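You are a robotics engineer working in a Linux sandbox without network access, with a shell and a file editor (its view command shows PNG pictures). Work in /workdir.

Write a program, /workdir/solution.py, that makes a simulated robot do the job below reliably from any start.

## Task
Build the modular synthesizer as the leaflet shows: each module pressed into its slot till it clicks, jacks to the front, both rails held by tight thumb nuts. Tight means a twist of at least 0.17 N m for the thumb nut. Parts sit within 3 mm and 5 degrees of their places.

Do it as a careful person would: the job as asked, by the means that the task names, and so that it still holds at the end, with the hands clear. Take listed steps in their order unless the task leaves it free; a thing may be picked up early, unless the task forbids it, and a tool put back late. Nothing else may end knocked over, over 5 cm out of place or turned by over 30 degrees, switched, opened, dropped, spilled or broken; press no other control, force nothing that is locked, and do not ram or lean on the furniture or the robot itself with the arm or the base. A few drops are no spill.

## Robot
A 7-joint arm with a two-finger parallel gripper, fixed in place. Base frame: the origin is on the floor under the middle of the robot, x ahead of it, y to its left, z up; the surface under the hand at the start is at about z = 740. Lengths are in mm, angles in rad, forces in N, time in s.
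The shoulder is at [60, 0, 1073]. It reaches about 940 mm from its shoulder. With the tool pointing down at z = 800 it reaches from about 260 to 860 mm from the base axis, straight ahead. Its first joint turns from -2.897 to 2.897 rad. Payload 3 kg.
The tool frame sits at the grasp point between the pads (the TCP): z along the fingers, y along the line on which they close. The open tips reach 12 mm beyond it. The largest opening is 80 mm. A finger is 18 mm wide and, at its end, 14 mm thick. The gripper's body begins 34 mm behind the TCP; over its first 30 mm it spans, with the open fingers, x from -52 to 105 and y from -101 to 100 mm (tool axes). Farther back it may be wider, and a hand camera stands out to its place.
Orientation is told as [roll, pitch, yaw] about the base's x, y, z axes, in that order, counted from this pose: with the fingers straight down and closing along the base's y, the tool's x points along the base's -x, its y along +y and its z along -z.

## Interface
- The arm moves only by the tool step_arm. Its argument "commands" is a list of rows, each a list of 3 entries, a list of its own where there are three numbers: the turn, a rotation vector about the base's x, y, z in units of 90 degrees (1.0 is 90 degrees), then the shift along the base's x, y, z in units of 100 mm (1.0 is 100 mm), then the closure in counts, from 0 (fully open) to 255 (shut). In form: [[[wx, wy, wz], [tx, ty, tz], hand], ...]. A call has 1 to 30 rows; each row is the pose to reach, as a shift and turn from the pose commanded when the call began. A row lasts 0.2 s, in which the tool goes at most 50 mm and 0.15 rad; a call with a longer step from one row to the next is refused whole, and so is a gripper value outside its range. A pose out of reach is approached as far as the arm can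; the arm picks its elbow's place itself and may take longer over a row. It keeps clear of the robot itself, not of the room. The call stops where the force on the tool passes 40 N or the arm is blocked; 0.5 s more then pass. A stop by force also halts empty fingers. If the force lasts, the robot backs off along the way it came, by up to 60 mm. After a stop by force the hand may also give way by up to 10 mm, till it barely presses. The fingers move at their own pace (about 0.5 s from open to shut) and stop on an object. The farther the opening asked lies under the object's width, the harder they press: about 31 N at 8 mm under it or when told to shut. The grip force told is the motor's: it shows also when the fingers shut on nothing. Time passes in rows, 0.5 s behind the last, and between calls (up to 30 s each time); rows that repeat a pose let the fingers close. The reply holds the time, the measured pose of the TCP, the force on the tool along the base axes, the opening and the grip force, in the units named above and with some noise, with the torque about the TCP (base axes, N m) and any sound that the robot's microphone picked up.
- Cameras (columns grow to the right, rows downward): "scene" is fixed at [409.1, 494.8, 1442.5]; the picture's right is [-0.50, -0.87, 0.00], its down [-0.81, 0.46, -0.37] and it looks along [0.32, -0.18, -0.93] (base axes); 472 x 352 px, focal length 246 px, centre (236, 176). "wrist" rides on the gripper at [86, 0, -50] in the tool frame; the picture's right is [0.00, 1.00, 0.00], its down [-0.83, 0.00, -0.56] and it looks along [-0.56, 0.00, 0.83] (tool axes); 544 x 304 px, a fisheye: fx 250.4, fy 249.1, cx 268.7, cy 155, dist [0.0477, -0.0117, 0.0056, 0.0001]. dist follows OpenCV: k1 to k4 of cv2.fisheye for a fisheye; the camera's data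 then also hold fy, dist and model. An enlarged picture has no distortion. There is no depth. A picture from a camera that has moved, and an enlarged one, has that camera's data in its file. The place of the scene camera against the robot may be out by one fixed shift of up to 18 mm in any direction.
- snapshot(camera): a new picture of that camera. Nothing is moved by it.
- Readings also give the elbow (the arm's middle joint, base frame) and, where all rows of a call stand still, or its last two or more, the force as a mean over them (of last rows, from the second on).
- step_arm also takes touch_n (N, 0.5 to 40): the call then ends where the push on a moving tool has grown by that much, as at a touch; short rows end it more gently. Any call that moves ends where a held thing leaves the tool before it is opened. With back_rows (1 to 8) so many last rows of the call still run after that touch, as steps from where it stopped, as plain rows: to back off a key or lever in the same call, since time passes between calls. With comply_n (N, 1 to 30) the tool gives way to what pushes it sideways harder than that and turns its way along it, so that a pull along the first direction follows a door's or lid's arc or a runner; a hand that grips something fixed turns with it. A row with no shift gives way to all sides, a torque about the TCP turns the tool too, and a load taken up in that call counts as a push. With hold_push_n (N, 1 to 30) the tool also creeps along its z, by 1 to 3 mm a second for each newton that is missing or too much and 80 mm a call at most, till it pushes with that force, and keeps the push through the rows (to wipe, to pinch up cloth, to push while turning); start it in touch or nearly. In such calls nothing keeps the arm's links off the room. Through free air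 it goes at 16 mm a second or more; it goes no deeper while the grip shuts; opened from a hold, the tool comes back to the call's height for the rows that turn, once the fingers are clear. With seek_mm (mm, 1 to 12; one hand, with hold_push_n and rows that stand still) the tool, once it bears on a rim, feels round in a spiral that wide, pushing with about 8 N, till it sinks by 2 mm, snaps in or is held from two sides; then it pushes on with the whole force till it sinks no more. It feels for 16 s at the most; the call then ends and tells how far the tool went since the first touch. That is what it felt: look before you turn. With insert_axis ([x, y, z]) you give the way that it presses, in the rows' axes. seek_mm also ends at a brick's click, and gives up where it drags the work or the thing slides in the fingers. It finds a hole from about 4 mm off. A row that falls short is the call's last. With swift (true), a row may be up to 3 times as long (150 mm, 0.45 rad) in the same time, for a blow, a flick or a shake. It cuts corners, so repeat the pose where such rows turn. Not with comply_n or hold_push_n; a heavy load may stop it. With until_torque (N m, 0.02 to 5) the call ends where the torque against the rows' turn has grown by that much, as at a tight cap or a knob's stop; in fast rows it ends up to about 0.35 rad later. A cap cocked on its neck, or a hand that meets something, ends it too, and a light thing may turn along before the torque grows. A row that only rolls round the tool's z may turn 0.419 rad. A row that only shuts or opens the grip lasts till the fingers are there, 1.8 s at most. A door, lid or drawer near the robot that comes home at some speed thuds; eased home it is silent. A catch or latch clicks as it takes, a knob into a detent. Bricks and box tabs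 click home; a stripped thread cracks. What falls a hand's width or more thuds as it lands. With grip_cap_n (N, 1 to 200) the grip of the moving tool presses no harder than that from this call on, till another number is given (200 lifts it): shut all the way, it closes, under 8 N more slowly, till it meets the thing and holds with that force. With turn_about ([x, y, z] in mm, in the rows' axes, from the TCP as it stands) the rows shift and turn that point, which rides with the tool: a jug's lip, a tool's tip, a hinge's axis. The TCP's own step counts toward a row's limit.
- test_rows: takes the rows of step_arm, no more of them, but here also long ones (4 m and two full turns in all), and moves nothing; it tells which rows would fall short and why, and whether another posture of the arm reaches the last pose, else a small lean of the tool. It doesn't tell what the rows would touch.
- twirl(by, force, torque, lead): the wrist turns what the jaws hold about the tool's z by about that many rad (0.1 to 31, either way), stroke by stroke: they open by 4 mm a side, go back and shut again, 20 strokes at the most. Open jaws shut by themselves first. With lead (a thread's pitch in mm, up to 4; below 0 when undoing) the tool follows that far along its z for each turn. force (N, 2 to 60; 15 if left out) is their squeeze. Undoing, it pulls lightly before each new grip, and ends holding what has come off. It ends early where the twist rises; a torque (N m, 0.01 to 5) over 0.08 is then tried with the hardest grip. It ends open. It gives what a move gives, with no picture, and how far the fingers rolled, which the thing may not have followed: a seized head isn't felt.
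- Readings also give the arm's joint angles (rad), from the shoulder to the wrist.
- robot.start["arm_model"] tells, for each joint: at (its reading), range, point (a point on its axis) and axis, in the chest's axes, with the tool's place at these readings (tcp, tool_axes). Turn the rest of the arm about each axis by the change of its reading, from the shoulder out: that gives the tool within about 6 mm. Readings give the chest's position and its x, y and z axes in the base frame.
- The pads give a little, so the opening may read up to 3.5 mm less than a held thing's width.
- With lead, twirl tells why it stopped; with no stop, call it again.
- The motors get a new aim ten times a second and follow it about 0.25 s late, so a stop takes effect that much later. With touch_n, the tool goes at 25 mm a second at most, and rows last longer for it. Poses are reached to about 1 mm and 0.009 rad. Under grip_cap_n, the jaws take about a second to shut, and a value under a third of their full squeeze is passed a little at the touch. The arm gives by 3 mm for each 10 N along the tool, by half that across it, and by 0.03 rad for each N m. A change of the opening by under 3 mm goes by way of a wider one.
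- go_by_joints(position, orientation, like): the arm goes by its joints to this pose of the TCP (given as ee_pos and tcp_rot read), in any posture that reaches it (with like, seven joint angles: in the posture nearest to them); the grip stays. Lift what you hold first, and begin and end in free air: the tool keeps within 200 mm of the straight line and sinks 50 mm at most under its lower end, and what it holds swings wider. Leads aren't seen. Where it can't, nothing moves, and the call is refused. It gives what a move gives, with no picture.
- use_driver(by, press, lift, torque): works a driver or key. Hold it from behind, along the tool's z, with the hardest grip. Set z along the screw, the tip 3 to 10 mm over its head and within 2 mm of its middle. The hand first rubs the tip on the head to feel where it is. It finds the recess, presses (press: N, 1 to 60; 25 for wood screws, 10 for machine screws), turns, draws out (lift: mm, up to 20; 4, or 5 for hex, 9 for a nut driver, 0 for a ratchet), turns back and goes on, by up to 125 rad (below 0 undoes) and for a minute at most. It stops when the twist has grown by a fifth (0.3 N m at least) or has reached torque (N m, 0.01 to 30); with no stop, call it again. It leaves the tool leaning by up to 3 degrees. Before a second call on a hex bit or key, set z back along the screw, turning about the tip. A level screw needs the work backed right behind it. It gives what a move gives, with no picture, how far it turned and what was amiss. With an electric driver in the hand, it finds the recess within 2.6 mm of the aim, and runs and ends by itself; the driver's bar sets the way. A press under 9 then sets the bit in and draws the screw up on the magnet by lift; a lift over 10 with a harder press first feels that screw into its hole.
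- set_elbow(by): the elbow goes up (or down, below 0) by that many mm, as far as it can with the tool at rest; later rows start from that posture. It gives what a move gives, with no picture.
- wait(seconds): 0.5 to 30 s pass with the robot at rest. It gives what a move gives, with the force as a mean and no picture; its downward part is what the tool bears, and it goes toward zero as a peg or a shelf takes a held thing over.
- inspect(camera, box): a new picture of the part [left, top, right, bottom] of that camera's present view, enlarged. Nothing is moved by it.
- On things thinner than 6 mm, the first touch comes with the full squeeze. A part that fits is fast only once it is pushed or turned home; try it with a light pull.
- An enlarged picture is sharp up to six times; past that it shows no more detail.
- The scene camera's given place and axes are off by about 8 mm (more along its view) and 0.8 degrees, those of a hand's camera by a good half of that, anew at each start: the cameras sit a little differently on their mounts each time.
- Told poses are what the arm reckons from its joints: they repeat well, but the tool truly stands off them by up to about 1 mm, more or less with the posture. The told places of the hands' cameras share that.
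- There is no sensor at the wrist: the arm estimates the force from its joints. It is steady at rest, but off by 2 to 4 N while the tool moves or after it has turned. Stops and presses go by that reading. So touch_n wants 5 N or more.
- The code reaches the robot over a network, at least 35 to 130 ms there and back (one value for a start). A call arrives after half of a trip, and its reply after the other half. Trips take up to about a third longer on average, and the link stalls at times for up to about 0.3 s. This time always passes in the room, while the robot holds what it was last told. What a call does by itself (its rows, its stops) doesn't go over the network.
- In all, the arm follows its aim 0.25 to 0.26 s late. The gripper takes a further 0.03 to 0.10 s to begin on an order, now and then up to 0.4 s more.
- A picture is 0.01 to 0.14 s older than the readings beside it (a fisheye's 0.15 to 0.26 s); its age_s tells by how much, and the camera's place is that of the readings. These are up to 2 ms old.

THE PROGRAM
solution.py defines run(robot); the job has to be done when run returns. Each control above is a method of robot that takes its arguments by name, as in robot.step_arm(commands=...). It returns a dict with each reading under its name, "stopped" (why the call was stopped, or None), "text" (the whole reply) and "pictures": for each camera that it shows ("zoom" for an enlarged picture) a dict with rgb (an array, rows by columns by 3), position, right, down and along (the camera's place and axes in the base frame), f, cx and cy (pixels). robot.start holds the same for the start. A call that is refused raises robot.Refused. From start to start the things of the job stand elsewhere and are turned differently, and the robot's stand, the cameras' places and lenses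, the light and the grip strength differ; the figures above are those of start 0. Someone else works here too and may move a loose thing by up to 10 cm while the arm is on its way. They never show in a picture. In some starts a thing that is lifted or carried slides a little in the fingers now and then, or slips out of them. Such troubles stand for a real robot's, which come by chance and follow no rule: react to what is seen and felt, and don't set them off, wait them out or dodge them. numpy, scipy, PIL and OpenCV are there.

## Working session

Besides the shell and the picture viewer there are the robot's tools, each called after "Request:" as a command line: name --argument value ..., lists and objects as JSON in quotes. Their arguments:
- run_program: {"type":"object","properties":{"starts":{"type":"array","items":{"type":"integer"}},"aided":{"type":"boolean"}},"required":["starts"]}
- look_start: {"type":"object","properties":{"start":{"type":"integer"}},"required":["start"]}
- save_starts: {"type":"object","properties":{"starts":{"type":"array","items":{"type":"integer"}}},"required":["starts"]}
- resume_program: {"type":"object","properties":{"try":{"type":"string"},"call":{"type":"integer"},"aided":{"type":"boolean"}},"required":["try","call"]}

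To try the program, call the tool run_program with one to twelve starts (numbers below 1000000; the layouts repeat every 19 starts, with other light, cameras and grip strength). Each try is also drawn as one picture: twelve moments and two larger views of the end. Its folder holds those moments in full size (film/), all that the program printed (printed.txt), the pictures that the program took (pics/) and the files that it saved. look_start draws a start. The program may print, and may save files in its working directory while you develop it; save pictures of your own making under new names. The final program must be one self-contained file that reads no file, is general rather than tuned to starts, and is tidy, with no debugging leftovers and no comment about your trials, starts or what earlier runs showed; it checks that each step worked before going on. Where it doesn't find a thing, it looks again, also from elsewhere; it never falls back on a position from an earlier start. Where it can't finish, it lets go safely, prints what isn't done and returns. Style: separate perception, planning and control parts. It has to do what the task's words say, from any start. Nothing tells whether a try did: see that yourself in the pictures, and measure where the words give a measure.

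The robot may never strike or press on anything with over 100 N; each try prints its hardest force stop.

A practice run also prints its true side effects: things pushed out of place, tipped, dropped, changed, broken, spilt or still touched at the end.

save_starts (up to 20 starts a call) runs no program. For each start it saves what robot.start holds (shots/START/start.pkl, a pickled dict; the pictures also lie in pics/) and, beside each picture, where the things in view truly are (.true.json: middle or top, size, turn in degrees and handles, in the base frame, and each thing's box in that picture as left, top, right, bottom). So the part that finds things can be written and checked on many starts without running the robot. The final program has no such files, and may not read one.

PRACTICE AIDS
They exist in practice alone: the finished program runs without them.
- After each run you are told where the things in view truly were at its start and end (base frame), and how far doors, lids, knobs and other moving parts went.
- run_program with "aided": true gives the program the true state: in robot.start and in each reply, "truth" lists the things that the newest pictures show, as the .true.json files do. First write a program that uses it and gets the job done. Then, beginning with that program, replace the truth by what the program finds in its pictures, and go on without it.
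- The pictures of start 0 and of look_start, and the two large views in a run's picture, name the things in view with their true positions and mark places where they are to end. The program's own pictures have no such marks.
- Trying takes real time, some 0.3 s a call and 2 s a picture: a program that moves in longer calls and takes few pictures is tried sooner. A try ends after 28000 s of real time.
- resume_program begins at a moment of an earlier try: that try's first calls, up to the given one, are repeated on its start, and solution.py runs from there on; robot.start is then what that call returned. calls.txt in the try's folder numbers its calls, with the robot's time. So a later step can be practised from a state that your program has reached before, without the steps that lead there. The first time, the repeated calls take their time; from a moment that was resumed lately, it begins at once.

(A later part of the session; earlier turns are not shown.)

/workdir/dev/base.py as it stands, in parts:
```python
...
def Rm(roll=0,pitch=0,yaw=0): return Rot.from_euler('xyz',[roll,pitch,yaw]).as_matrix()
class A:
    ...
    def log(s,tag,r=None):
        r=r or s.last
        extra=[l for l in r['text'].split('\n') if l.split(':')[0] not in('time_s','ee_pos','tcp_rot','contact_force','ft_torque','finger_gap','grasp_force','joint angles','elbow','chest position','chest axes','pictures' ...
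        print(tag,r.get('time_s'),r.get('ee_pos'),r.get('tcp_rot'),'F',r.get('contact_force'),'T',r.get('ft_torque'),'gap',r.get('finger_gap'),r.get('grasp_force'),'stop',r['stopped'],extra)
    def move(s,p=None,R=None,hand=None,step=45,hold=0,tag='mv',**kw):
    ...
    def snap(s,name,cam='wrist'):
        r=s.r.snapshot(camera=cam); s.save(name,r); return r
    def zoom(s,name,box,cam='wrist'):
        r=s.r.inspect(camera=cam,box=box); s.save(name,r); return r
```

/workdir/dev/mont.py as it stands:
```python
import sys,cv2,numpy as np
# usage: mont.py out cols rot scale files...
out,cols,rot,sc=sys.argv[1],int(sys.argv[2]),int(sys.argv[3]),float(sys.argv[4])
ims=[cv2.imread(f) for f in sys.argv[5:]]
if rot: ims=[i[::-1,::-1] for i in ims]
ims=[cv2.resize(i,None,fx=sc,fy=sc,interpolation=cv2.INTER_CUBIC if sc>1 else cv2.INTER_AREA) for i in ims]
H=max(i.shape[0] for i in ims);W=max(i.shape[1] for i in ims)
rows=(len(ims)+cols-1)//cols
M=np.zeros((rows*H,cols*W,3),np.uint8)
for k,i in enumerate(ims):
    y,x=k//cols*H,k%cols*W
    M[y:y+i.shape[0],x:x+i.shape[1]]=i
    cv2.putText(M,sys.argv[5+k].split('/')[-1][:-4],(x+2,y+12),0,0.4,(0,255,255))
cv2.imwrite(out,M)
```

View /tmp/a.png

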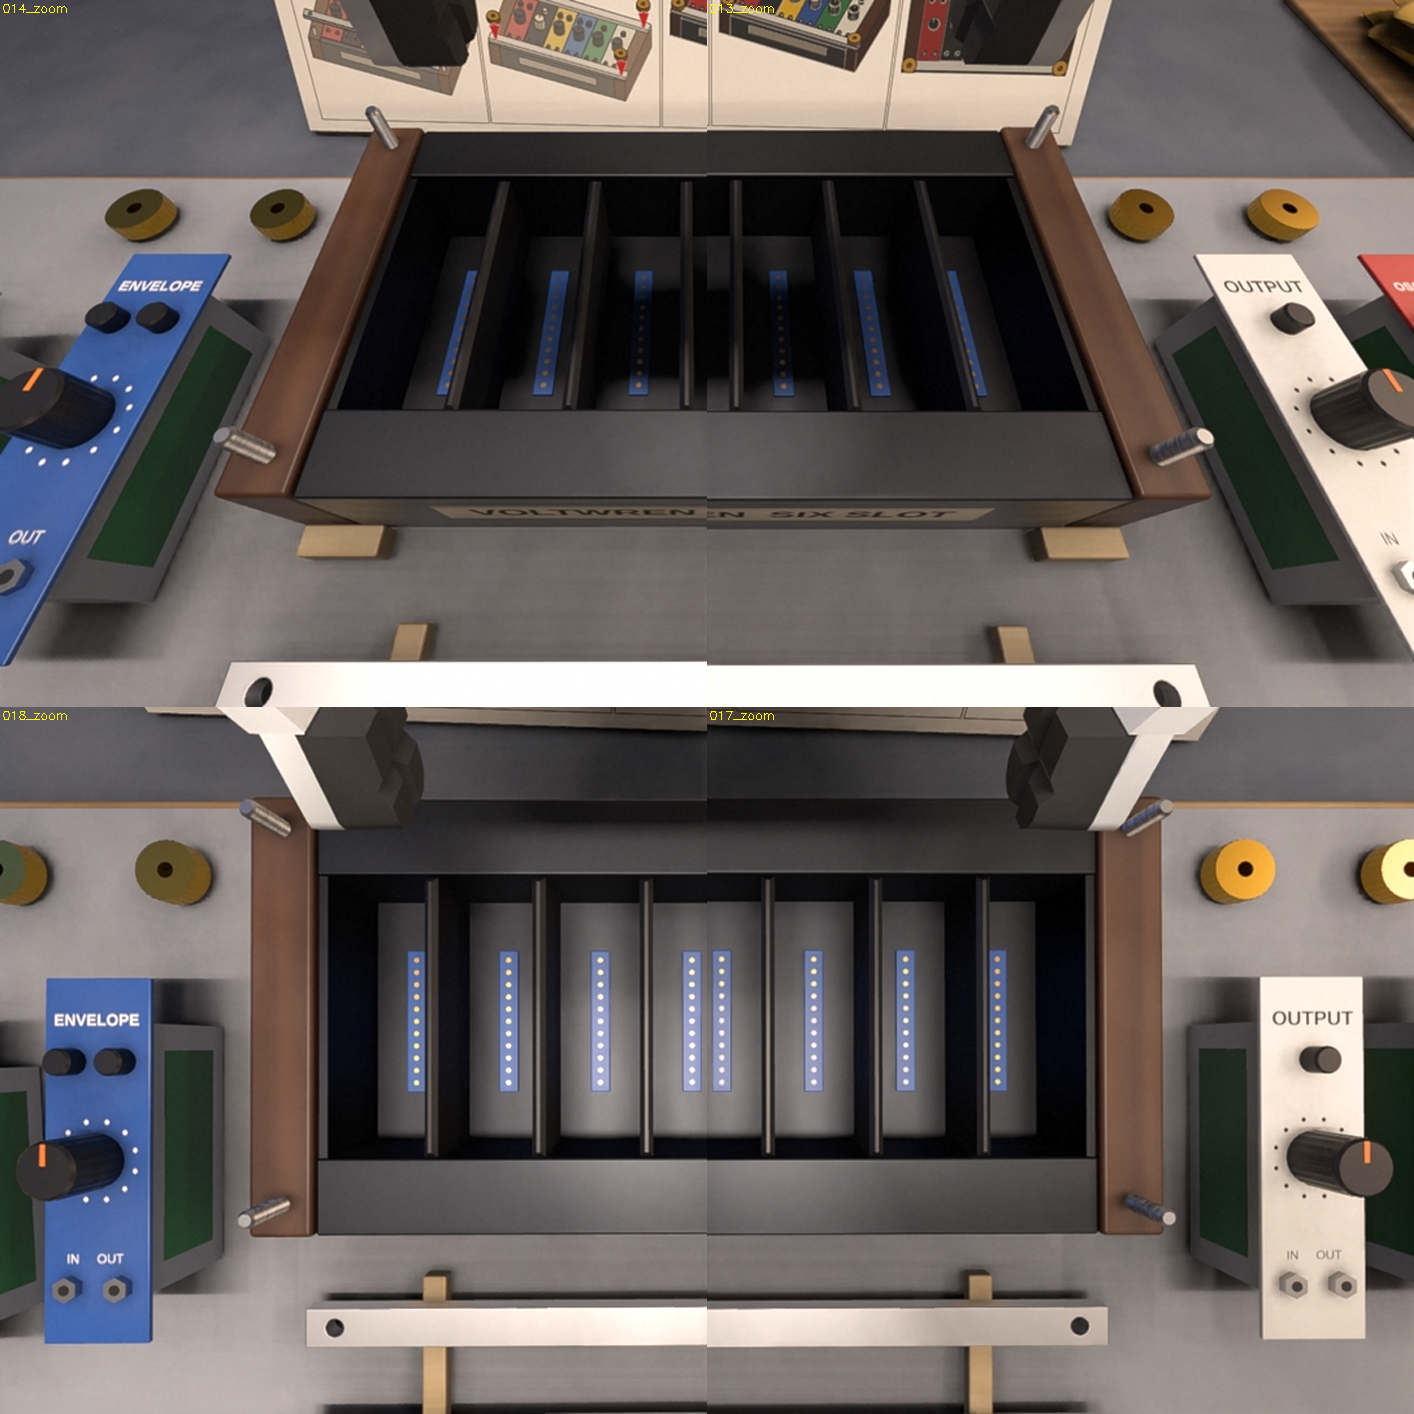

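View /tmp/b.png

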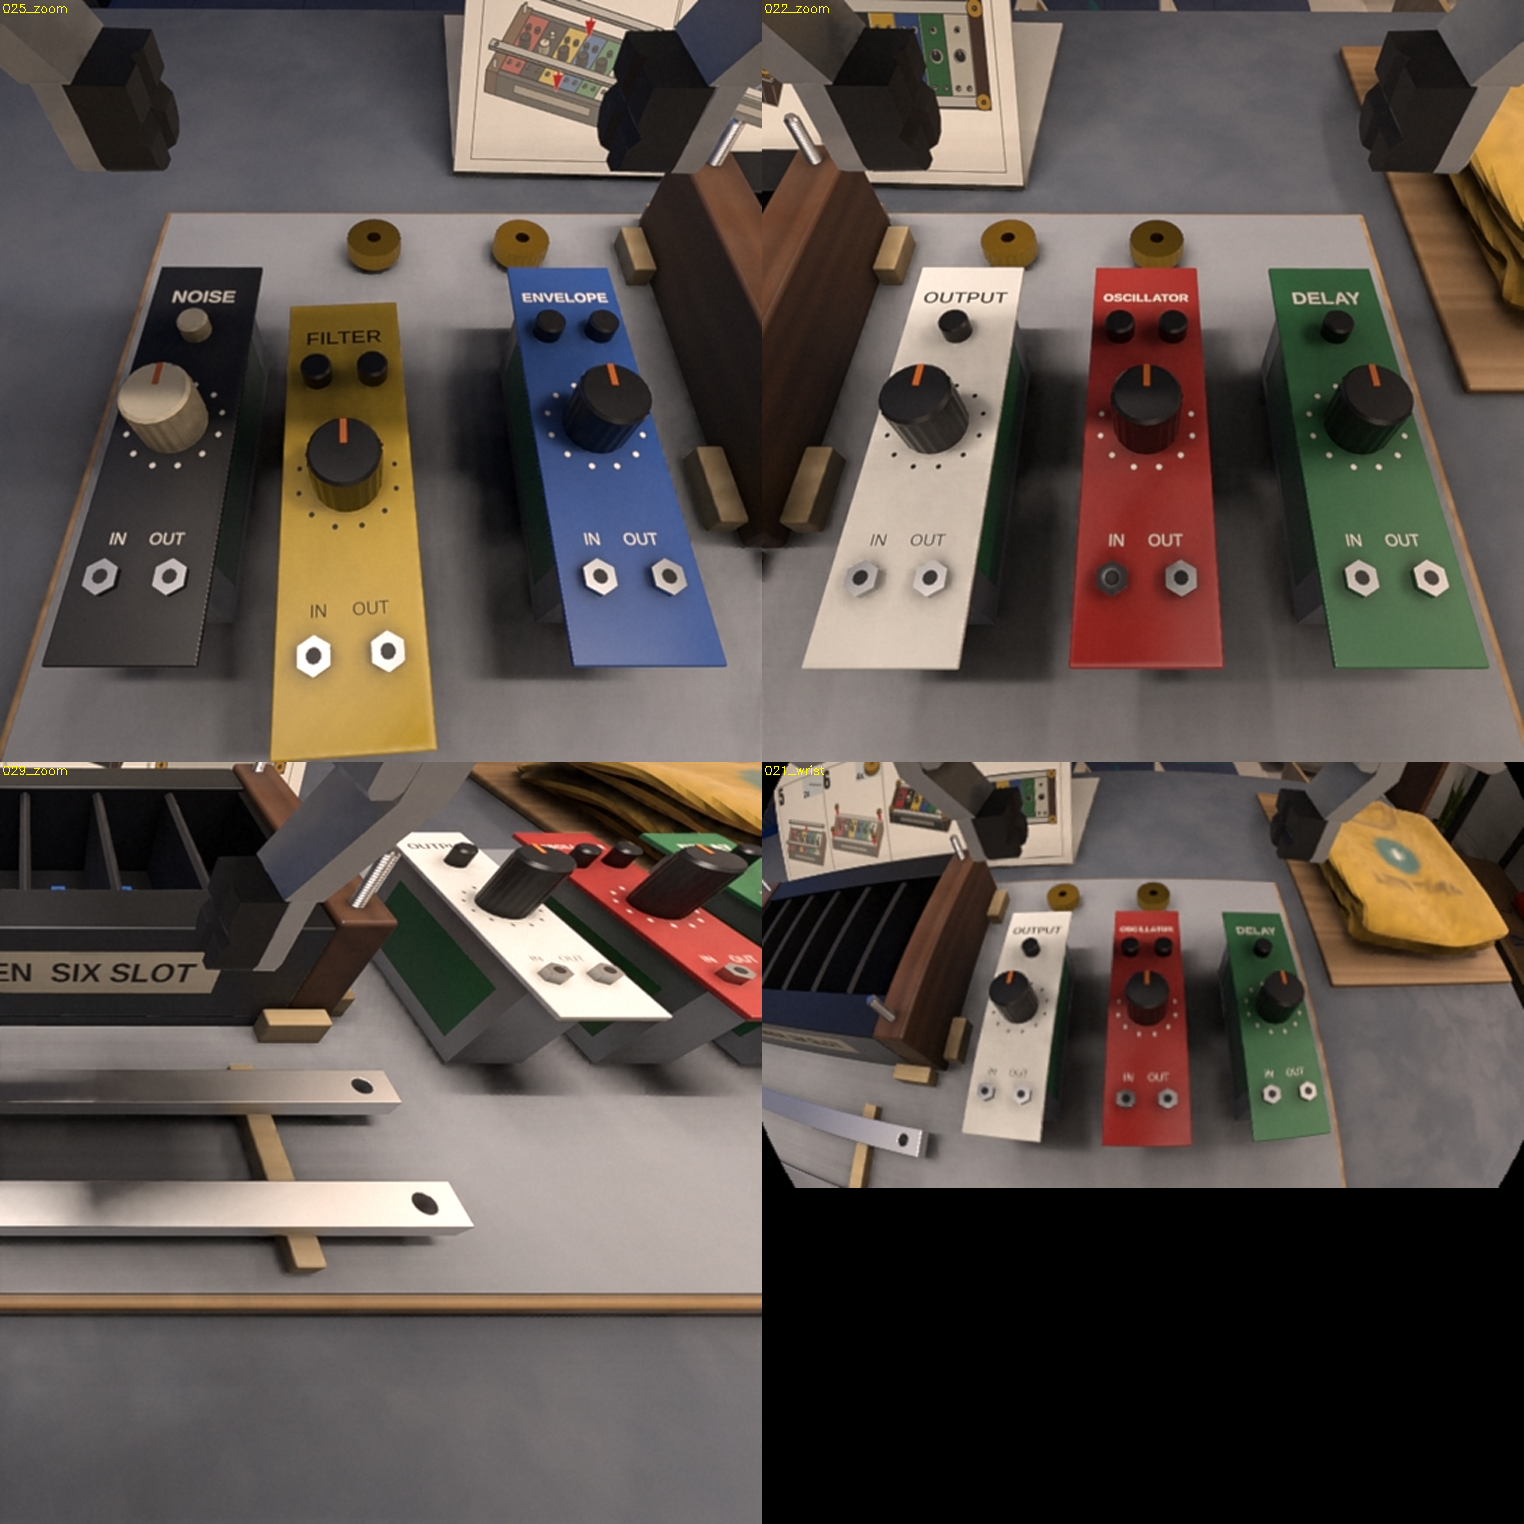

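```bash
cd /workdir; cat > dev/tri.py <<'E'
import json,numpy as np,cv2
from scipy.optimize import least_squares
from scipy.spatial.transform import Rotation as Rot
P='runs/003_start4/pics/'
def cam(n): return json.load(open(P+f'{n:03d}_zoom.json'))
def proj(c,X,d):
    R=np.array([c['right'],c['down'],c['along']]); q=(np.atleast_2d(X)-c['position'])@R.T
    q=(q-d[:3])@Rot.from_rotvec(d[3:6]).as_matrix()
    return np.c_[c['f']*q[:,0]/q[:,2]+c['cx'],c['f']*q[:,1]/q[:,2]+c['cy']][0]
# pixel coords in montage -> original
def px(n,x,y):
    sc,ox,oy={14:(1.3,0,0),13:(1.3,707,0),18:(1.3,0,707),17:(1.3,707,707),25:(1.4,0,0),22:(1.4,762,0),29:(1.4,0,762),3:(1.3,0,0),7:(1.3,0,1414),6:(1.3,707,1414)}[n]
    return np.array([544-(x-ox+.5)/sc,544-(y-oy+.5)/sc])
obs={
'white_bl':[(13,1194,254),(17,1260,977),(22,923,268),(29,410,833)],
'white_br':[(13,1292,254),(17,1363,977),(22,1024,268)],
'white_fl':[(17,1262,1338),(22,803,667),(29,560,1017)],
'white_fr':[(17,1365,1338),(22,959,667),(29,671,1017)],
'blue_bl':[(14,134,254),(18,47,979),(25,508,268)],
'blue_br':[(14,231,254),(18,150,979),(25,608,268)],
'blue_fr':[(18,150,1342),(25,727,665)],
'stud_fl_top':[(14,222,437),(18,245,1221)],
'stud_fr_top':[(13,1205,437),(17,1169,1218)],
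'stud_bl_top':[(14,372,110),(18,246,806),(3,100,461),(7,153,1706)],
'stud_br_top':[(13,1053,109),(17,1167,806),(3,613,461),(6,1267,1704),(22,792,118)],
'stud_fl_bot':[(14,268,453),(18,283,1204)],
'stud_fr_bot':[(13,1159,455),(17,1132,1201),(29,358,903)],
'cheek_fl':[(14,215,494),(18,250,1236)],
'cheek_fr':[(13,1211,495),(17,1164,1233),(29,397,924)],
'cheek_fl_in':[(14,294,496),(18,316,1235)],
'cheek_fr_in':[(13,1133,497),(17,1098,1233)],
'cheek_bl_in':[(14,423,129),(3,136,480),(7,241,1740)],
'cheek_br_in':[(13,1001,128),(3,578,479),(6,1181,1738)],
'open_fl':[(14,337,410),(18,329,1158)],
'open_fr':[(13,1088,411),(17,1086,1157)],
'open_bl':[(14,418,179),(18,329,877)],
'open_br':[(13,1008,178),(17,1086,875)],
'div1_b':[(14,503,182),(18,431,880),(3,197,525),(7,351,1842)],
'div1_f':[(14,451,408),(18,431,1155)],
'div2_b':[(14,595,182),(18,539,880),(3,277,525),(7,517,1842)],
'div3_b':[(14,687,182),(18,646,879),(3,357,525),(7,680,1842),(13,736,181),(17,769,879)],
'div5_b':[(13,920,181),(17,984,879),(3,517,525),(6,1072,1841)],
'knob_white':[(13,1402,396),(17,1367,1168),(22,915,394)],
'knob_blue':[(18,42,1172),(25,615,393)],
'knob_white_s':[(13,1298,317),(17,1327,1060),(22,954,323),(29,465,852)],
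'jack_white_in':[(17,1297,1287),(22,860,578),(29,556,970)],
'rail_hole_r':[(13,1167,694),(17,1080,1326),(29,362,1086)],
'rail_hole_l':[(14,258,692),(18,335,1328)],
'rail_br':[(13,1194,665),(17,1107,1307),(29,383,1072)],
'nut_a':[(13,1146,208),(17,1245,869),(22,1007,237)],
'nut_b':[(14,277,208),(18,165,870),(25,522,237)],
'conn3_b':[(14,644,271),(18,691,952),(3,316,620),(17,721,951)],
'conn3_f':[(14,638,395),(18,692,1091),(17,722,1091)],
'white_body_fl_bot':[(13,1272,603),(17,1190,1255),(29,447,1062)],
'white_body_bl_bot':[(13,1155,343),(17,1189,1043)],
}
names=list(obs)
known={'rail_br':(564,20,770),'nut_a':(745,-40,767),'nut_b':(745,360,767)}
def res(v):
    d=v[:6];X=v[6:].reshape(-1,3);r=[]
    for k,n in enumerate(names):
        for o in obs[n]: r+=list(proj(cam(o[0]),X[k],d)-px(*o))
        if n in known: r+=list((X[k]-known[n])*1)
    return np.r_[r,d[:3]/5,d[3:]/0.01]
import functools; cam=functools.cache(cam)
s=least_squares(res,np.r_[np.zeros(6),np.tile([700,160,790],len(names))],loss='soft_l1',x_scale='jac')
print(s.x[:6],np.std(s.fun))
for n,x in zip(names,s.x[6:].reshape(-1,3)): print(n,x.round(1),(x-[682,160,0]).round(1))
E
python3 dev/tri.py
```

```text
[ 7.38792923e-01 -1.67248486e+00 -4.04803427e+00  7.74667998e-03
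 -5.28392348e-03 -2.36983585e-03] 6.27825501830832
white_bl [696.5 -21.3 797.1] [  14.5 -181.3  797.1]
white_br [696.4 -59.3 797.4] [  14.4 -219.3  797.4]
white_fl [563.8 -21.4 797. ] [-118.2 -181.4  797. ]
white_fr [563.8 -59.4 796.9] [-118.2 -219.4  796.9]
blue_bl [696.  378.3 797.9] [ 14.  218.3 797.9]
blue_br [696.2 340.6 797.8] [ 14.2 180.6 797.8]
blue_fr [564.  340.6 797.6] [-118.   180.6  797.6]
stud_fl_top [615.6 288.1 825.5] [-66.4 128.1 825.5]
stud_fr_top [616.2  30.9 825.3] [ -65.8 -129.1  825.3]
stud_bl_top [748.3 288.  826. ] [ 66.3 128.  826. ]
stud_br_top [748.7  31.5 825.5] [  66.7 -128.5  825.5]
stud_fl_bot [616.3 287.  807. ] [-65.7 127.  807. ]
stud_fr_bot [616.6  31.4 806.1] [ -65.4 -128.6  806.1]
cheek_fl [604.8 298.9 805.7] [-77.2 138.9 805.7]
cheek_fr [605.3  19.9 804.8] [ -76.7 -140.1  804.8]
cheek_fl_in [604.6 276.6 804.1] [-77.4 116.6 804.1]
cheek_fr_in [604.9  42.5 803.9] [ -77.1 -117.5  803.9]
cheek_bl_in [756.3 276.1 807.8] [ 74.3 116.1 807.8]
cheek_br_in [760.9  40.5 804. ] [  78.9 -119.5  804. ]
open_fl [631.4 273.6 802. ] [-50.6 113.6 802. ]
open_fr [631.6  45.7 802.1] [ -50.4 -114.3  802.1]
open_bl [732.4 273.9 801.7] [ 50.4 113.9 801.7]
open_br [732.9  44.6 801.3] [  50.9 -115.4  801.3]
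div1_b [731.8 237.5 800.4] [ 49.8  77.5 800.4]
div1_f [632.3 237.1 801.4] [-49.7  77.1 801.4]
div2_b [731.7 198.4 800.4] [ 49.7  38.4 800.4]
div3_b [731.9 159.6 800.2] [ 4.990e+01 -4.000e-01  8.002e+02]
div5_b [732.   81.7 800.5] [ 50.  -78.3 800.5]
knob_white [630.4 -40.4 817.4] [ -51.6 -200.4  817.4]
knob_blue [629.8 360.1 817.7] [-52.2 200.1 817.7]
knob_white_s [665.8 -40.6 802.6] [ -16.2 -200.6  802.6]
jack_white_in [584.1 -30.9 800.3] [ -97.9 -190.9  800.3]
rail_hole_r [556.4  31.1 769. ] [-125.6 -128.9  769. ]
rail_hole_l [556.2 287.5 770.5] [-125.8  127.5  770.5]
rail_br [563.6  19.8 769. ] [-118.4 -140.2  769. ]
nut_a [745.  -39.8 766.7] [  63.  -199.8  766.7]
nut_b [744.9 359.9 766.9] [ 62.9 199.9 766.9]
conn3_b [711.6 179.1 761.3] [ 29.6  19.1 761.3]
conn3_f [652.2 178.9 760.2] [-29.8  18.9 760.2]
white_body_fl_bot [580.5 -23.7 755.5] [-101.5 -183.7  755.5]
white_body_bl_bot [672.6 -14.8 767.3] [  -9.4 -174.8  767.3]
```

```bash
cd /workdir; cat dev/base.py > solution.py; cat >> solution.py <<'E'
def cnt(g): return int(round(255*(1-g/80)))
def tr(a,name):
    r=a.snap('t%d'%a.n); a.n+=1
    for t in r['truth']:
        if name in t['name']: print('   TRUTH',{k:v for k,v in t.items() if k!='box'})
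def run(robot):
    a=A(robot)
    a.move([630,-105,880],Rm(),hand=cnt(40),hold=2)
    for k,(name,y) in enumerate([('oscillator',-105),('noise',490)]):
        a.move([630,y,880],hand=cnt(40),hold=2)
        a.move([630,y,835],hold=2)
        a.move([630,y,811],step=6,hold=3)
        tr(a,name)
        a.move(hand=255,hold=4,tag='grip')
        tr(a,name)
        a.move([630,y,895],step=20,hold=3)
        tr(a,name); a.zoom('h%d'%k,[130,20,410,300])
        ys=160+97.5-39*k
        a.move([682,ys,895],step=30,hold=2)
        a.move([682,ys,866],step=10,hold=3)
        tr(a,name)
        for z in (860,855,845,830,825,823,821,819,818,817,816,815,814,813,812,811,810):
            r=a.move([682,ys,z],step=3,hold=3,tag='z%d'%z)
            if r['stopped'] or 'click' in r['text'] or r['contact_force'][2]>30: break
        print(r['text'])
        tr(a,name)
        a.move(hand=cnt(26),hold=3,tag='open')
        tr(a,name); a.zoom('o%d'%k,[130,20,410,300])
        a.move([682,ys,880],step=15)
    a.snap('s','scene')
E
```

```text
(no output)
```

Request:
run_program --starts '[4]' --aided true

```text
start 4: the program ran to its end; ended at 89 s after 70 calls; force stops 0; side effects: none; picture: runs/004_start4/film.png
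truly, at the start (base frame, mm): clamp rail middle [556.0, 160.0, 766.0], turned -90.0 degrees; clamp rail middle [508.0, 160.0, 766.0], turned -90.0 degrees; oscillator module middle [630.0, -105.0, 786.0], turned -90.0 degrees; noise module middle [630.0, 490.0, 786.0], turned -90.0 degrees; filter module middle [612.0, 436.0, 786.0], turned -87.0 degrees; envelope module middle [630.0, 360.0, 786.0], turned -90.0 degrees; delay module middle [630.0, -170.0, 786.0], turned -90.0 degrees; output module middle [630.0, -40.0, 786.0], turned -90.0 degrees; thumb nut middle [745.0, 430.0, 760.0], turned -90.0 degrees; thumb nut middle [745.0, 360.0, 760.0], turned -90.0 degrees; thumb nut middle [745.0, -40.0, 760.0], turned -90.0 degrees; thumb nut middle [745.0, -110.0, 760.0], turned -90.0 degrees; grey kit board middle [630.0, 160.0, 753.0], turned -90.0 degrees; module case middle [682.0, 160.0, 790.0], turned -90.0 degrees
truly, at the end (base frame, mm): clamp rail middle [556.0, 160.0, 766.0], turned -90.0 degrees; clamp rail middle [508.0, 160.0, 766.0], turned -90.0 degrees; oscillator module middle [682.0, 258.0, 794.0], turned -90.0 degrees; noise module middle [682.0, 219.0, 794.0], turned -90.0 degrees; filter module middle [612.0, 436.0, 786.0], turned -87.0 degrees; envelope module middle [630.0, 360.0, 786.0], turned -90.0 degrees; delay module middle [630.0, -170.0, 786.0], turned -90.0 degrees; output module middle [630.0, -40.0, 786.0], turned -90.0 degrees; thumb nut middle [745.0, 430.0, 760.0], turned -90.0 degrees; thumb nut middle [745.0, 360.0, 760.0], turned -90.0 degrees; thumb nut middle [745.0, -40.0, 760.0], turned -90.0 degrees; thumb nut middle [745.0, -110.0, 760.0], turned -90.0 degrees; module case middle [682.0, 160.0, 790.0], turned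 -90.0 degrees; grey kit board middle [630.0, 160.0, 753.0], turned -90.0 degrees; synthesizer leaflet middle [912.0, 172.0, 873.0], turned -92.0 degrees
he tool's z of: [2.269, -4.538]"]
z815 78.3 [682.1, 218.5, 818.9] [-0.002, -0.002, 0.0] F [-1.0, -1.3, 6.8] T [0.17, 0.06, 0.02] gap 19.7 23.3 stop None ['mean force: [-1.1, -1.07, 7.49]', "joints allow a turn about the tool's z of: [2.269, -4.538]"]
z814 79.6 [682.1, 218.5, 818.9] [0.0, -0.002, 0.0] F [-0.4, -0.8, 8.0] T [0.08, 0.16, 0.07] gap 19.7 22.7 stop None ['mean force: [-1.86, -0.92, 9.35]', "joints allow a turn about the tool's z of: [2.269, -4.538]"]
z813 81.0 [682.1, 218.5, 818.9] [0.0, -0.002, 0.0] F [-4.1, -0.6, 11.3] T [-0.07, 0.04, 0.02] gap 19.7 23.2 stop None ['mean force: [-3.14, -0.76, 10.93]', "joints allow a turn about the tool's z of: [2.269, -4.538]"]
z812 82.3 [682.2, 218.6, 818.9] [0.0, -0.004, 0.0] F [-4.6, -2.3, 13.0] T [0.08, 0.08, -0.03] gap 19.7 22.5 stop None ['mean force: [-4.09, -1.81, 13.23]', "joints allow a turn about the tool's z of: [2.269, -4.538]"]
z811 83.6 [682.2, 218.6, 818.8] [0.0, -0.004, 0.0] F [-4.9, -2.4, 14.8] T [0.08, 0.05, -0.08] gap 19.7 22.8 stop None ['mean force: [-5.07, -2.57, 14.76]', "joints allow a turn about the tool's z of: [2.269, -4.538]"]
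z810 85.0 [682.2, 218.6, 818.8] [0.0, -0.005, 0.0] F [-5.7, -2.8, 16.6] T [0.07, 0.09, -0.05] gap 19.7 23.0 stop None ['mean force: [-5.8, -3.0, 16.51]', "joints allow a turn about the tool's z of: [2.269, -4.538]"]
time_s: 85.0
ee_pos: [682.2, 218.6, 818.8]
tcp_rot: [0.0, -0.005, 0.0]
contact_force: [-5.7, -2.8, 16.6]
mean force: [-5.8, -3.0, 16.51]
ft_torque: [0.07, 0.09, -0.05]
finger_gap: 19.7
grasp_force: 23.0
joint angles: [0.419, 0.679, -0.087, 1.77, 0.084, 0.691, 0.286]
elbow: [303.0, 99.8, 1267.0]
joints allow a turn about the tool's z of: [2.269, -4.538]
chest position: [-0.5, -0.1, 1073.0]
chest axes: [[1.0, 0.0, 0.0005], [0.0, 1.0, 0.0002], [-0.0005, -0.0002, 1.0]]
   TRUTH {'name': 'noise module', 'centre': [682.0, 218.0, 794.0], 'size': [38.0, 133.0, 64.0], 'yaw': -90.0, 'tilt': 0, 'foot_top_z': [762.0, 826.0]}
open 87.5 [682.2, 218.6, 818.8] [0.0, -0.004, 0.0] F [-0.2, -0.2, 0.9] T [-0.12, 0.17, -0.05] gap 25.7 0.0 stop None ['mean force: [0.12, -0.48, 1.09]', "joints allow a turn about the tool's z of: [2.269, -4.538]"]
   TRUTH {'name': 'noise module', 'centre': [682.0, 219.0, 794.0], 'size': [38.0, 133.0, 64.0], 'yaw': -90.0, 'tilt': 0, 'foot_top_z': [762.0, 826.0]}
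mv 89.1 [681.7, 218.5, 879.6] [0.0, -0.004, 0.0] F [-0.3, -1.3, 0.3] T [0.01, 0.08, -0.06] gap 25.7 0.0 stop None ["joints allow a turn about the tool's z of: [2.269, -4.538]"]
```

```bash
cd /workdir; sed -i "s/'chest axes','pictures')/'chest axes','pictures','mean force',\"joints allow a turn about the tool's z of\")/; s/'F',r.get('contact_force')/'F',r.get('mean force',r.get('contact_force'))/" dev/base.py; sed -E "s/, \"joints allow[^]]*\]\"//; s/ F \[[^]]*\]//; s/mean force//; s/stop None//; s/'size': \[[^]]*\], //" runs/004_start4/printed.txt | head -66;  P=runs/004_start4/pics; ls $P | grep png | tr '\n' ' '; python3 dev/mont.py /tmp/a.png 2 1 1 $P/*zoom.png
```

```text
mv 2.8 [629.3, -105.5, 879.8] [0.0, 0.0, 0.0] T [0.13, 0.1, -0.11] gap 40.0 0.1  [': [1.67, -0.28, 0.41]']
mv 3.9 [629.4, -105.3, 880.0] [0.0, 0.0, 0.0] T [0.16, 0.2, -0.14] gap 40.0 0.1  [': [1.96, -0.46, -0.1]']
mv 5.2 [629.8, -105.0, 835.2] [0.0, 0.0, 0.0] T [-0.09, 0.22, -0.19] gap 40.0 0.1  [': [1.27, 0.59, -0.34]']
mv 7.2 [630.0, -105.0, 811.2] [0.0, 0.0, 0.0] T [0.28, 0.28, -0.14] gap 40.0 0.1  [': [1.74, -0.92, 0.68]']
   TRUTH {'name': 'oscillator module', 'centre': [630.0, -105.0, 786.0], 'yaw': -90.0, 'tilt': 0, 'foot_top_z': [754.0, 818.0]}
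grip 9.0 [630.0, -105.0, 811.1] [0.0, 0.0, 0.0] T [0.22, 0.22, -0.21] gap 19.7 22.9  [': [1.37, -1.19, 0.87]']
   TRUTH {'name': 'oscillator module', 'centre': [630.0, -105.0, 786.0], 'yaw': -90.0, 'tilt': 0, 'foot_top_z': [754.0, 818.0]}
mv 11.2 [629.7, -105.1, 894.6] [0.0, 0.0, 0.0] T [-0.1, 0.09, -0.24] gap 19.7 23.3  [': [0.17, -0.16, -0.69]']
   TRUTH {'name': 'oscillator module', 'centre': [630.0, -105.0, 870.0], 'yaw': -90.0, 'tilt': 0, 'foot_top_z': [838.0, 902.0]}
mv 14.8 [681.9, 257.8, 895.1] [0.002, 0.0, 0.0] T [0.04, 0.16, -0.17] gap 19.7 23.2  [': [1.21, -0.2, -0.67]']
mv 16.6 [682.2, 257.6, 865.7] [0.0, 0.0, 0.0] T [-0.06, 0.27, -0.05] gap 19.7 22.9  [': [1.32, -0.37, -0.37]']
   TRUTH {'name': 'oscillator module', 'centre': [682.0, 258.0, 841.0], 'yaw': -90.0, 'tilt': 0, 'foot_top_z': [809.0, 873.0]}
z860 18.2 [682.1, 257.6, 860.4] [0.0, 0.0, 0.0] T [-0.05, 0.21, -0.02] gap 19.7 22.7  [': [1.46, 0.32, -1.39]']
z855 19.7 [682.1, 257.7, 855.3] [0.0, 0.0, 0.0] T [0.14, 0.11, 0.01] gap 19.7 23.0  [': [0.37, -0.58, -1.06]']
z845 21.7 [682.2, 257.7, 844.9] [0.0, 0.0, 0.0] T [-0.07, 0.25, -0.11] gap 19.7 23.2  [': [1.2, 0.51, -1.01]']
z830 23.8 [682.0, 257.3, 830.0] [0.0, 0.0, 0.0] T [0.22, 0.42, -0.08] gap 19.7 22.6  [': [1.89, -0.08, 0.49]']
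z825 25.4 [682.2, 257.2, 825.2] [0.0, 0.0, 0.0] T [-0.01, 0.35, -0.16] gap 19.7 23.0  [': [1.74, 0.46, -0.54]']
z823 26.7 [682.4, 257.2, 822.8] [0.0, 0.0, 0.0] T [0.25, 0.22, -0.01] gap 19.7 23.3  [': [1.05, -0.75, -0.49]']
z821 28.1 [682.3, 257.2, 820.7] [0.0, 0.0, 0.0] T [0.06, 0.3, -0.08] gap 19.7 23.3  [': [1.45, -0.39, -0.41]']
z819 29.4 [682.5, 257.4, 820.2] [0.002, 0.0, 0.0] T [-0.12, 0.38, -0.04] gap 19.7 23.2  [': [1.93, 0.71, 2.1]']
z818 30.8 [681.9, 257.7, 819.3] [0.0, 0.0, 0.0] T [0.01, 0.12, -0.01] gap 19.7 22.9  [': [-0.94, 0.2, 3.52]', 'heard: snap']
z817 32.1 [681.9, 257.7, 819.3] [0.0, 0.0, 0.0] T [0.23, 0.21, -0.07] gap 19.7 22.8  [': [0.38, -1.09, 5.49]']
z816 33.5 [682.0, 257.7, 819.3] [0.002, -0.002, 0.0] T [0.03, 0.29, -0.16] gap 19.7 23.2  [': [-1.35, -1.03, 7.11]']
z815 34.9 [682.0, 257.8, 819.3] [0.002, -0.002, 0.0] T [-0.03, 0.32, -0.18] gap 19.7 23.1  [': [-1.61, -0.99, 8.95]']
z814 36.2 [682.0, 257.8, 819.3] [0.002, -0.002, -0.002] T [0.03, 0.19, -0.13] gap 19.7 22.8  [': [-2.36, -1.31, 10.6]']
z813 37.6 [682.0, 257.8, 819.3] [0.002, -0.002, -0.002] T [0.0, 0.16, -0.15] gap 19.7 23.4  [': [-4.01, -1.06, 12.91]']
z812 38.9 [682.1, 257.8, 819.3] [0.002, -0.004, -0.001] T [-0.05, 0.16, -0.13] gap 19.7 22.5  [': [-5.21, -1.64, 14.02]']
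z811 40.3 [682.1, 257.8, 819.3] [0.002, -0.004, -0.001] T [-0.08, 0.15, -0.07] gap 19.7 22.9  [': [-6.39, -2.14, 16.21]']
z810 41.6 [682.2, 257.8, 819.2] [0.002, -0.005, -0.001] T [0.01, 0.13, -0.09] gap 19.7 23.0  [': [-7.45, -2.72, 18.24]']
time_s: 41.6
ee_pos: [682.2, 257.8, 819.2]
tcp_rot: [0.002, -0.005, -0.001]
contact_force: [-7.4, -3.1, 18.4]
: [-7.45, -2.72, 18.24]
ft_torque: [0.01, 0.13, -0.09]
finger_gap: 19.7
grasp_force: 23.0
joint angles: [0.466, 0.714, -0.082, 1.705, 0.08, 0.723, 0.346]
elbow: [302.8, 115.2, 1258.1]
joints allow a turn about the tool's z of: [2.094, -4.538]
chest position: [-0.5, -0.2, 1073.0]
chest axes: [[1.0, 0.0, 0.0006], [0.0, 1.0, 0.0002], [-0.0006, -0.0002, 1.0]]
   TRUTH {'name': 'oscillator module', 'centre': [682.0, 258.0, 794.0], 'yaw': -90.0, 'tilt': 0, 'foot_top_z': [762.0, 826.0]}
open 44.0 [682.1, 257.8, 819.3] [0.002, -0.005, -0.001] T [-0.05, 0.23, -0.12] gap 25.7 0.1  [': [0.54, 0.28, -0.02]']
   TRUTH {'name': 'oscillator module', 'centre': [682.0, 258.0, 794.0], 'yaw': -90.0, 'tilt': 0, 'foot_top_z': [762.0, 826.0]}
mv 45.7 [681.5, 257.1, 879.7] [0.002, -0.004, 0.0] T [0.07, -0.06, -0.07] gap 25.7 0.0  ["joints allow a turn about the tool's z of: [2.094, -4.538]"]
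mv 47.9 [629.8, 490.1, 879.7] [0.002, -0.004, 0.0] T [-0.07, 0.26, -0.12] gap 39.7 0.0  [': [1.36, 0.03, 0.49]']
mv 49.0 [630.3, 489.2, 835.2] [-0.002, 0.0, 0.0] T [0.11, 0.16, -0.03] gap 39.7 0.0  [': [0.95, -0.24, -0.58]']
mv 51.0 [630.0, 489.2, 810.5] [-0.002, 0.0, 0.0] T [-0.05, 0.19, 0.01] gap 39.7 0.1  [': [0.88, 0.22, 0.8]']
   TRUTH {'name': 'noise module', 'centre': [630.0, 490.0, 786.0], 'yaw': -90.0, 'tilt': 0, 'foot_top_z': [754.0, 818.0]}
grip 52.8 [629.9, 489.3, 810.7] [0.0, 0.0, 0.0] T [0.07, 0.04, -0.01] gap 19.7 23.2  [': [0.1, -0.65, 0.91]']
   TRUTH {'name': 'noise module', 'centre': [630.0, 489.0, 786.0], 'yaw': -90.0, 'tilt': 0, 'foot_top_z': [754.0, 818.0]}
mv 55.0 [630.3, 489.8, 895.5] [-0.002, 0.0, 0.0] T [-0.05, 0.03, 0.01] gap 19.7 23.3  [': [0.45, -0.13, -1.33]']
   TRUTH {'name': 'noise module', 'centre': [630.0, 490.0, 871.0], 'yaw': -90.0, 'tilt': 0, 'foot_top_z': [839.0, 903.0]}
mv 58.1 [682.5, 218.0, 895.1] [-0.002, 0.0, 0.0] T [-0.03, 0.18, -0.01] gap 19.7 23.8  [': [1.04, 0.12, -0.53]']
mv 59.9 [681.7, 218.2, 866.4] [-0.002, 0.0, 0.0] T [0.05, 0.24, -0.12] gap 19.7 23.4  [': [1.12, 0.33, -0.05]']
   TRUTH {'name': 'noise module', 'centre': [682.0, 218.0, 842.0], 'yaw': -90.0, 'tilt': 0, 'foot_top_z': [810.0, 874.0]}
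z860 61.5 [681.6, 218.1, 860.2] [-0.002, 0.0, 0.0] T [0.04, 0.25, -0.13] gap 19.7 22.7  [': [1.11, -0.21, -0.86]']
z855 63.0 [681.8, 218.2, 855.0] [-0.002, 0.0, 0.0] T [0.0, 0.09, -0.07] gap 19.7 22.8  [': [0.89, -0.05, -0.14]']
z845 65.0 [681.6, 218.4, 844.9] [-0.002, 0.0, 0.0] T [0.16, 0.26, -0.04] gap 19.7 23.2  [': [0.98, -0.22, -0.87]']
z830 67.3 [681.9, 218.5, 830.2] [-0.002, 0.0, 0.0] T [-0.14, 0.17, -0.18] gap 19.7 22.5  [': [1.22, 0.46, -0.36]']
z825 68.8 [682.0, 218.3, 825.1] [-0.002, 0.0, 0.0] T [0.18, 0.19, 0.01] gap 19.7 22.9  [': [0.77, -1.26, 0.41]']
z823 70.2 [682.0, 218.5, 823.0] [-0.002, 0.0, 0.0] T [-0.06, 0.27, -0.1] gap 19.7 23.0  [': [0.87, -0.16, 0.44]']
z821 71.5 [682.2, 218.6, 820.9] [-0.002, 0.0, 0.0] T [-0.02, 0.07, 0.02] gap 19.7 23.3  [': [1.28, -0.52, -0.15]']
z819 72.9 [682.1, 218.7, 819.9] [-0.002, -0.002, 0.0] T [0.19, 0.2, -0.03] gap 19.7 23.0  [': [1.61, -0.71, 1.53]']
z818 74.2 [682.1, 218.7, 819.8] [-0.002, -0.002, 0.0] T [0.12, 0.17, 0.01] gap 19.7 23.4  [': [1.19, -0.43, 3.71]']
000_scene.png 000_wrist.png 006_wrist.png 008_wrist.png 011_wrist.png 012_zoom.png 016_wrist.png 038_wrist.png 041_wrist.png 042_zoom.png 048_wrist.png 050_wrist.png 052_wrist.png 053_zoom.png 057_wrist.png 079_wrist.png 082_wrist.png 083_zoom.png 085_scene.png 
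```

View /tmp/a.png

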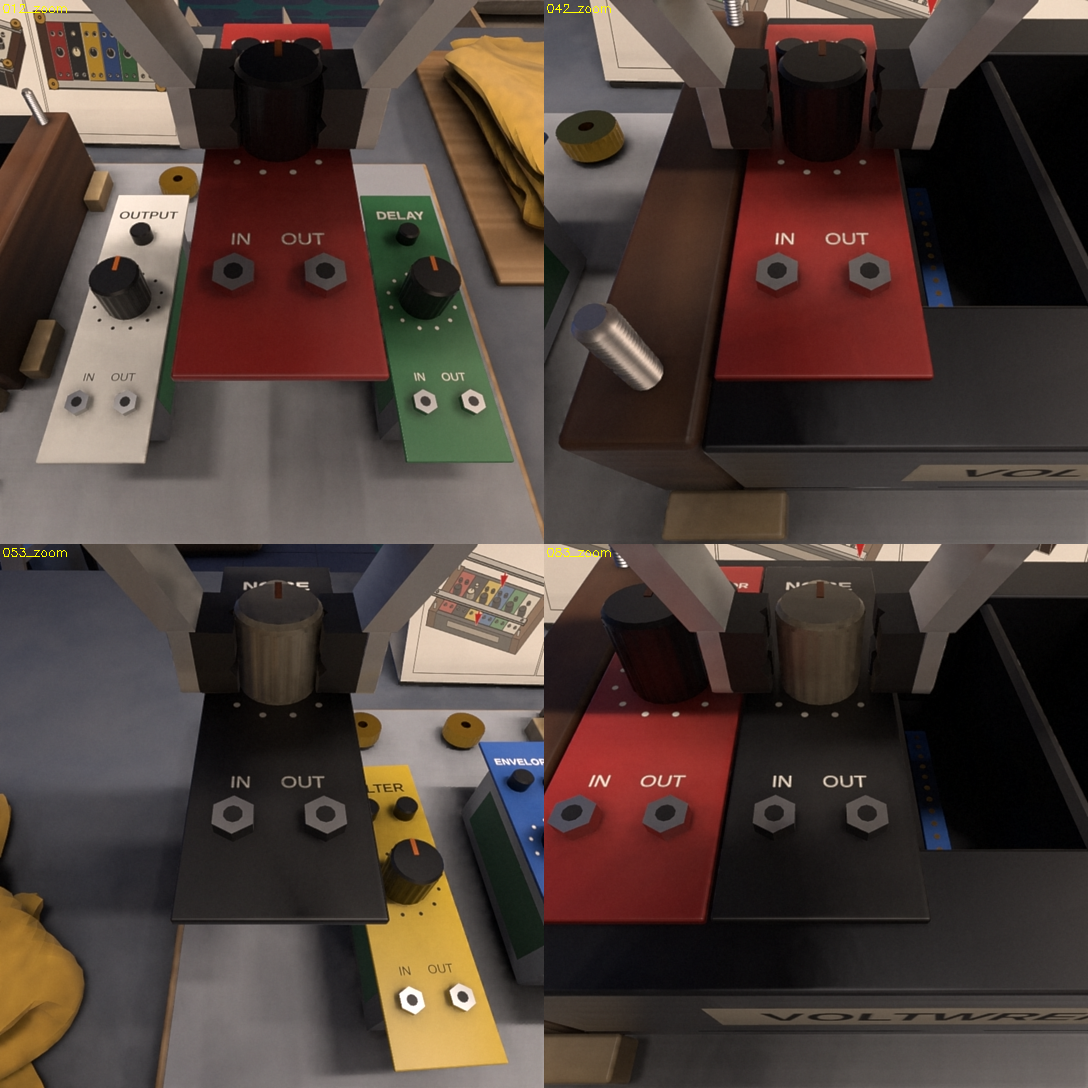

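```bash
cd /workdir; grep -c snap runs/004_start4/printed.txt; cat >> dev/base.py <<'E'
def cnt(g): return int(round(255*(1-g/80)))
def tr(a,name,snap=False):
    r=a.snap('t%d'%a.n) if snap else a.last
    a.n+=1
    for t in r['truth']:
        if name in t['name']: print('   TRUTH',[v for k,v in t.items() if k not in('box','size')])
E
cat dev/base.py > solution.py; cat >> solution.py <<'E'
def run(robot):
    a=A(robot); a.hand=cnt(40)
    for k,(name,x,y,yaw) in enumerate([('filter',612,436,3),('envelope',630,360,0),('delay',630,-170,0),('output',630,-40,0)],2):
        a.move([x,y,880],Rm(0,0,np.radians(yaw)),hand=cnt(40))
        a.move([x,y,835],hold=2)
        a.move([x,y,811],step=6,hold=3)
        a.move(hand=255,hold=4,tag='grip')
        a.move([x,y,895],step=20)
        ys=160+97.5-39*k
        a.move([682,ys,895],Rm(),step=30,hold=2)
        a.move([682,ys,866],step=10,hold=3)
        a.move([682,ys,824],step=5,hold=1)
        a.move([682,ys,812],step=3,hold=3)
        a.move(hand=cnt(26),hold=3,tag='open')
        a.move([682,ys,880],step=15)
        tr(a,name,True)
    for k,(x,xs) in enumerate([(556,748),(508,616)]):
        a.move([x,160,880],Rm(0,0,np.pi/2),hand=cnt(30),hold=2)
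        a.snap('ra%d'%k)
        a.move([x,160,795],hold=2)
        a.move([x,160,775],step=6,hold=3)
        a.move(hand=255,hold=4,tag='grip')
        a.move([x,160,860],step=15,hold=2)
        tr(a,'rail',True)
        a.move([xs,160,860],step=25,hold=2)
        a.move([xs,160,845],step=5,hold=3)
        tr(a,'rail',True); a.zoom('rb%d'%k,[130,0,410,300])
        for z in (840,836,830,824,822,820,818,816,814):
            r=a.move([xs,160,z],step=3,hold=3,tag='z%d'%z)
            if r['stopped'] or r['contact_force'][2]>15: break
        tr(a,'rail',True)
        a.move(hand=cnt(22),hold=3,tag='open')
        a.move([xs,160,880],step=15)
        tr(a,'rail',True)
    a.move([745,360,880],Rm(),hand=cnt(40),hold=2)
    a.move([745,360,790],hold=2)
    a.move([745,360,767.5],step=6,hold=3); a.zoom('na',[130,20,410,300])
    a.move(hand=255,hold=4,tag='grip')
    a.move([745,360,860],step=15,hold=2)
    tr(a,'nut',True); a.zoom('nb',[130,20,410,300])
    a.move([748,288.5,860],step=25,hold=2)
    a.move([748,288.5,845],step=5,hold=3); a.zoom('nc',[130,20,410,300])
    for z in (841,839,837,835,833):
        r=a.move([748,288.5,z],step=3,hold=3,tag='z%d'%z)
        if r['stopped'] or r['contact_force'][2]>6: break
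    tr(a,'nut',True); a.zoom('nd',[130,20,410,300])
    a.last=robot.twirl(by=6.28,lead=1.0,torque=0.25); a.log('twirl'); print(a.last['text'])
    tr(a,'nut',True); a.zoom('ne',[130,20,410,300])
E
```

```text
2
```

Request:
resume_program --try "004_start4" --call 70 --aided true

```text
start 4: the program ran to its end; ended at 257 s after 111 calls; force stops 5, the hardest at 44 N; side effects: none; picture: runs/005_start4/film.png
truly, at the start (base frame, mm): clamp rail middle [556.0, 160.0, 766.0], turned -90.0 degrees; clamp rail middle [508.0, 160.0, 766.0], turned -90.0 degrees; oscillator module middle [630.0, -105.0, 786.0], turned -90.0 degrees; noise module middle [630.0, 490.0, 786.0], turned -90.0 degrees; filter module middle [612.0, 436.0, 786.0], turned -87.0 degrees; envelope module middle [630.0, 360.0, 786.0], turned -90.0 degrees; delay module middle [630.0, -170.0, 786.0], turned -90.0 degrees; output module middle [630.0, -40.0, 786.0], turned -90.0 degrees; thumb nut middle [745.0, 430.0, 760.0], turned -90.0 degrees; thumb nut middle [745.0, 360.0, 760.0], turned -90.0 degrees; thumb nut middle [745.0, -40.0, 760.0], turned -90.0 degrees; thumb nut middle [745.0, -110.0, 760.0], turned -90.0 degrees; grey kit board middle [630.0, 160.0, 753.0], turned -90.0 degrees; module case middle [682.0, 160.0, 790.0], turned -90.0 degrees
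truly, at the end (base frame, mm): clamp rail middle [546.0, 172.0, 785.0], turned -127.0 degrees; clamp rail middle [617.0, 160.0, 818.0], turned -90.0 degrees; oscillator module middle [683.0, 257.0, 794.0], turned -90.0 degrees; noise module middle [683.0, 218.0, 794.0], turned -90.0 degrees; filter module middle [683.0, 179.0, 795.0], turned -90.0 degrees; envelope module middle [630.0, 330.0, 786.0], turned -90.0 degrees; delay module middle [686.0, 101.0, 818.0], turned -90.0 degrees; output module middle [686.0, 63.0, 818.0], turned -90.0 degrees; thumb nut middle [745.0, 430.0, 760.0], turned -90.0 degrees; thumb nut middle [745.0, 360.0, 760.0], turned -90.0 degrees; module case middle [683.0, 159.0, 790.0], turned -90.0 degrees; synthesizer leaflet middle [912.0, 172.0, 873.0], turned -92.0 degrees; grey kit board middle [630.0, 160.0, 753.0], turned -90.0 degrees; yellow t-shirt middle [600.0, 694.0, 775.0], its own corners (two of the hem, then the upper outer ends) [[595.0, 613.0, 742.0], [577.0, 689.0, 741.0], [698.0, 710.0, 741.0], [527.0, 633.0, 743.0]], the middle of its top edge [652.0, 786.0, 742.0], 17% lying open
61, -0.021, -0.03] F [-10.08, -6.69, 34.16] T [-2.09, -0.4, -1.0] gap 0.0 16.3 stop None ['stops so far: 5, the hardest at 44 N']
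mv 245.7 [745.1, 359.4, 860.8] [-0.005, 0.007, -0.002] F [1.26, -0.75, -0.21] T [0.11, 0.11, -0.08] gap 0.0 15.8 stop None ['stops so far: 5, the hardest at 44 N']
   TRUTH ['thumb nut', [745.0, 430.0, 760.0], -90.0, 0, [754.0, 767.0]]
   TRUTH ['thumb nut', [745.0, 360.0, 760.0], -90.0, 0, [754.0, 767.0]]
mv 247.5 [747.9, 288.1, 860.3] [-0.005, 0.007, -0.002] F [1.7, -0.56, 0.93] T [0.15, 0.14, 0.01] gap 0.0 16.1 stop None ['stops so far: 5, the hardest at 44 N']
mv 249.2 [748.1, 287.9, 844.9] [-0.005, 0.007, -0.002] F [1.39, -0.83, 1.14] T [-0.05, 0.25, -0.15] gap 0.0 16.2 stop None ['stops so far: 5, the hardest at 44 N']
z841 250.8 [748.4, 287.9, 841.3] [-0.005, 0.007, -0.002] F [1.52, -0.88, 1.46] T [0.1, 0.14, -0.01] gap 0.0 16.3 stop None ['stops so far: 5, the hardest at 44 N']
z839 252.2 [748.0, 287.9, 839.2] [-0.005, 0.007, -0.002] F [0.93, -1.24, 0.74] T [0.02, 0.09, -0.03] gap 0.0 16.0 stop None ['stops so far: 5, the hardest at 44 N']
z837 253.5 [748.1, 287.9, 839.1] [-0.003, 0.005, -0.002] F [-0.4, -1.42, 3.9] T [-0.01, 0.11, -0.04] gap 0.0 16.3 stop None ['stops so far: 5, the hardest at 44 N']
z835 254.9 [748.4, 288.1, 839.0] [-0.003, 0.005, -0.002] F [-1.99, -2.42, 7.75] T [0.01, 0.11, -0.03] gap 0.0 16.2 stop None ['stops so far: 5, the hardest at 44 N']
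   TRUTH ['thumb nut', [745.0, 430.0, 760.0], -90.0, 0, [754.0, 767.0]]
   TRUTH ['thumb nut', [745.0, 360.0, 760.0], -90.0, 0, [754.0, 767.0]]
twirl 257.1 [747.5, 287.3, 839.1] [-0.005, 0.007, -0.002] F [0.8, -0.5, 2.87] T [0.07, 0.06, -0.02] gap 0.0 16.2 stop the jaws are shut, and hold nothing ['stops so far: 5, the hardest at 44 N', 'fingers rolled: 0.0', 'strokes: 0', 'stopped: the jaws are shut, and hold nothing']
time_s: 257.1
ee_pos: [747.5, 287.3, 839.1]
tcp_rot: [-0.005, 0.007, -0.002]
contact_force: [0.3, -0.8, 1.2]
mean force: [0.8, -0.5, 2.87]
ft_torque: [0.07, 0.06, -0.02]
finger_gap: 0.0
grasp_force: 16.2
joint angles: [0.396, 0.902, 0.0, 1.293, -0.002, 0.955, 0.398]
elbow: [336.1, 115.1, 1204.0]
chest position: [0.0, 0.0, 1073.0]
chest axes: [[1.0, 0.0, 0.0], [0.0, 1.0, 0.0], [0.0, 0.0, 1.0]]
stops so far: 5, the hardest at 44 N
fingers rolled: 0.0
strokes: 0
stopped: the jaws are shut, and hold nothing
   TRUTH ['thumb nut', [745.0, 430.0, 760.0], -90.0, 0, [754.0, 767.0]]
   TRUTH ['thumb nut', [745.0, 360.0, 760.0], -90.0, 0, [754.0, 767.0]]
```

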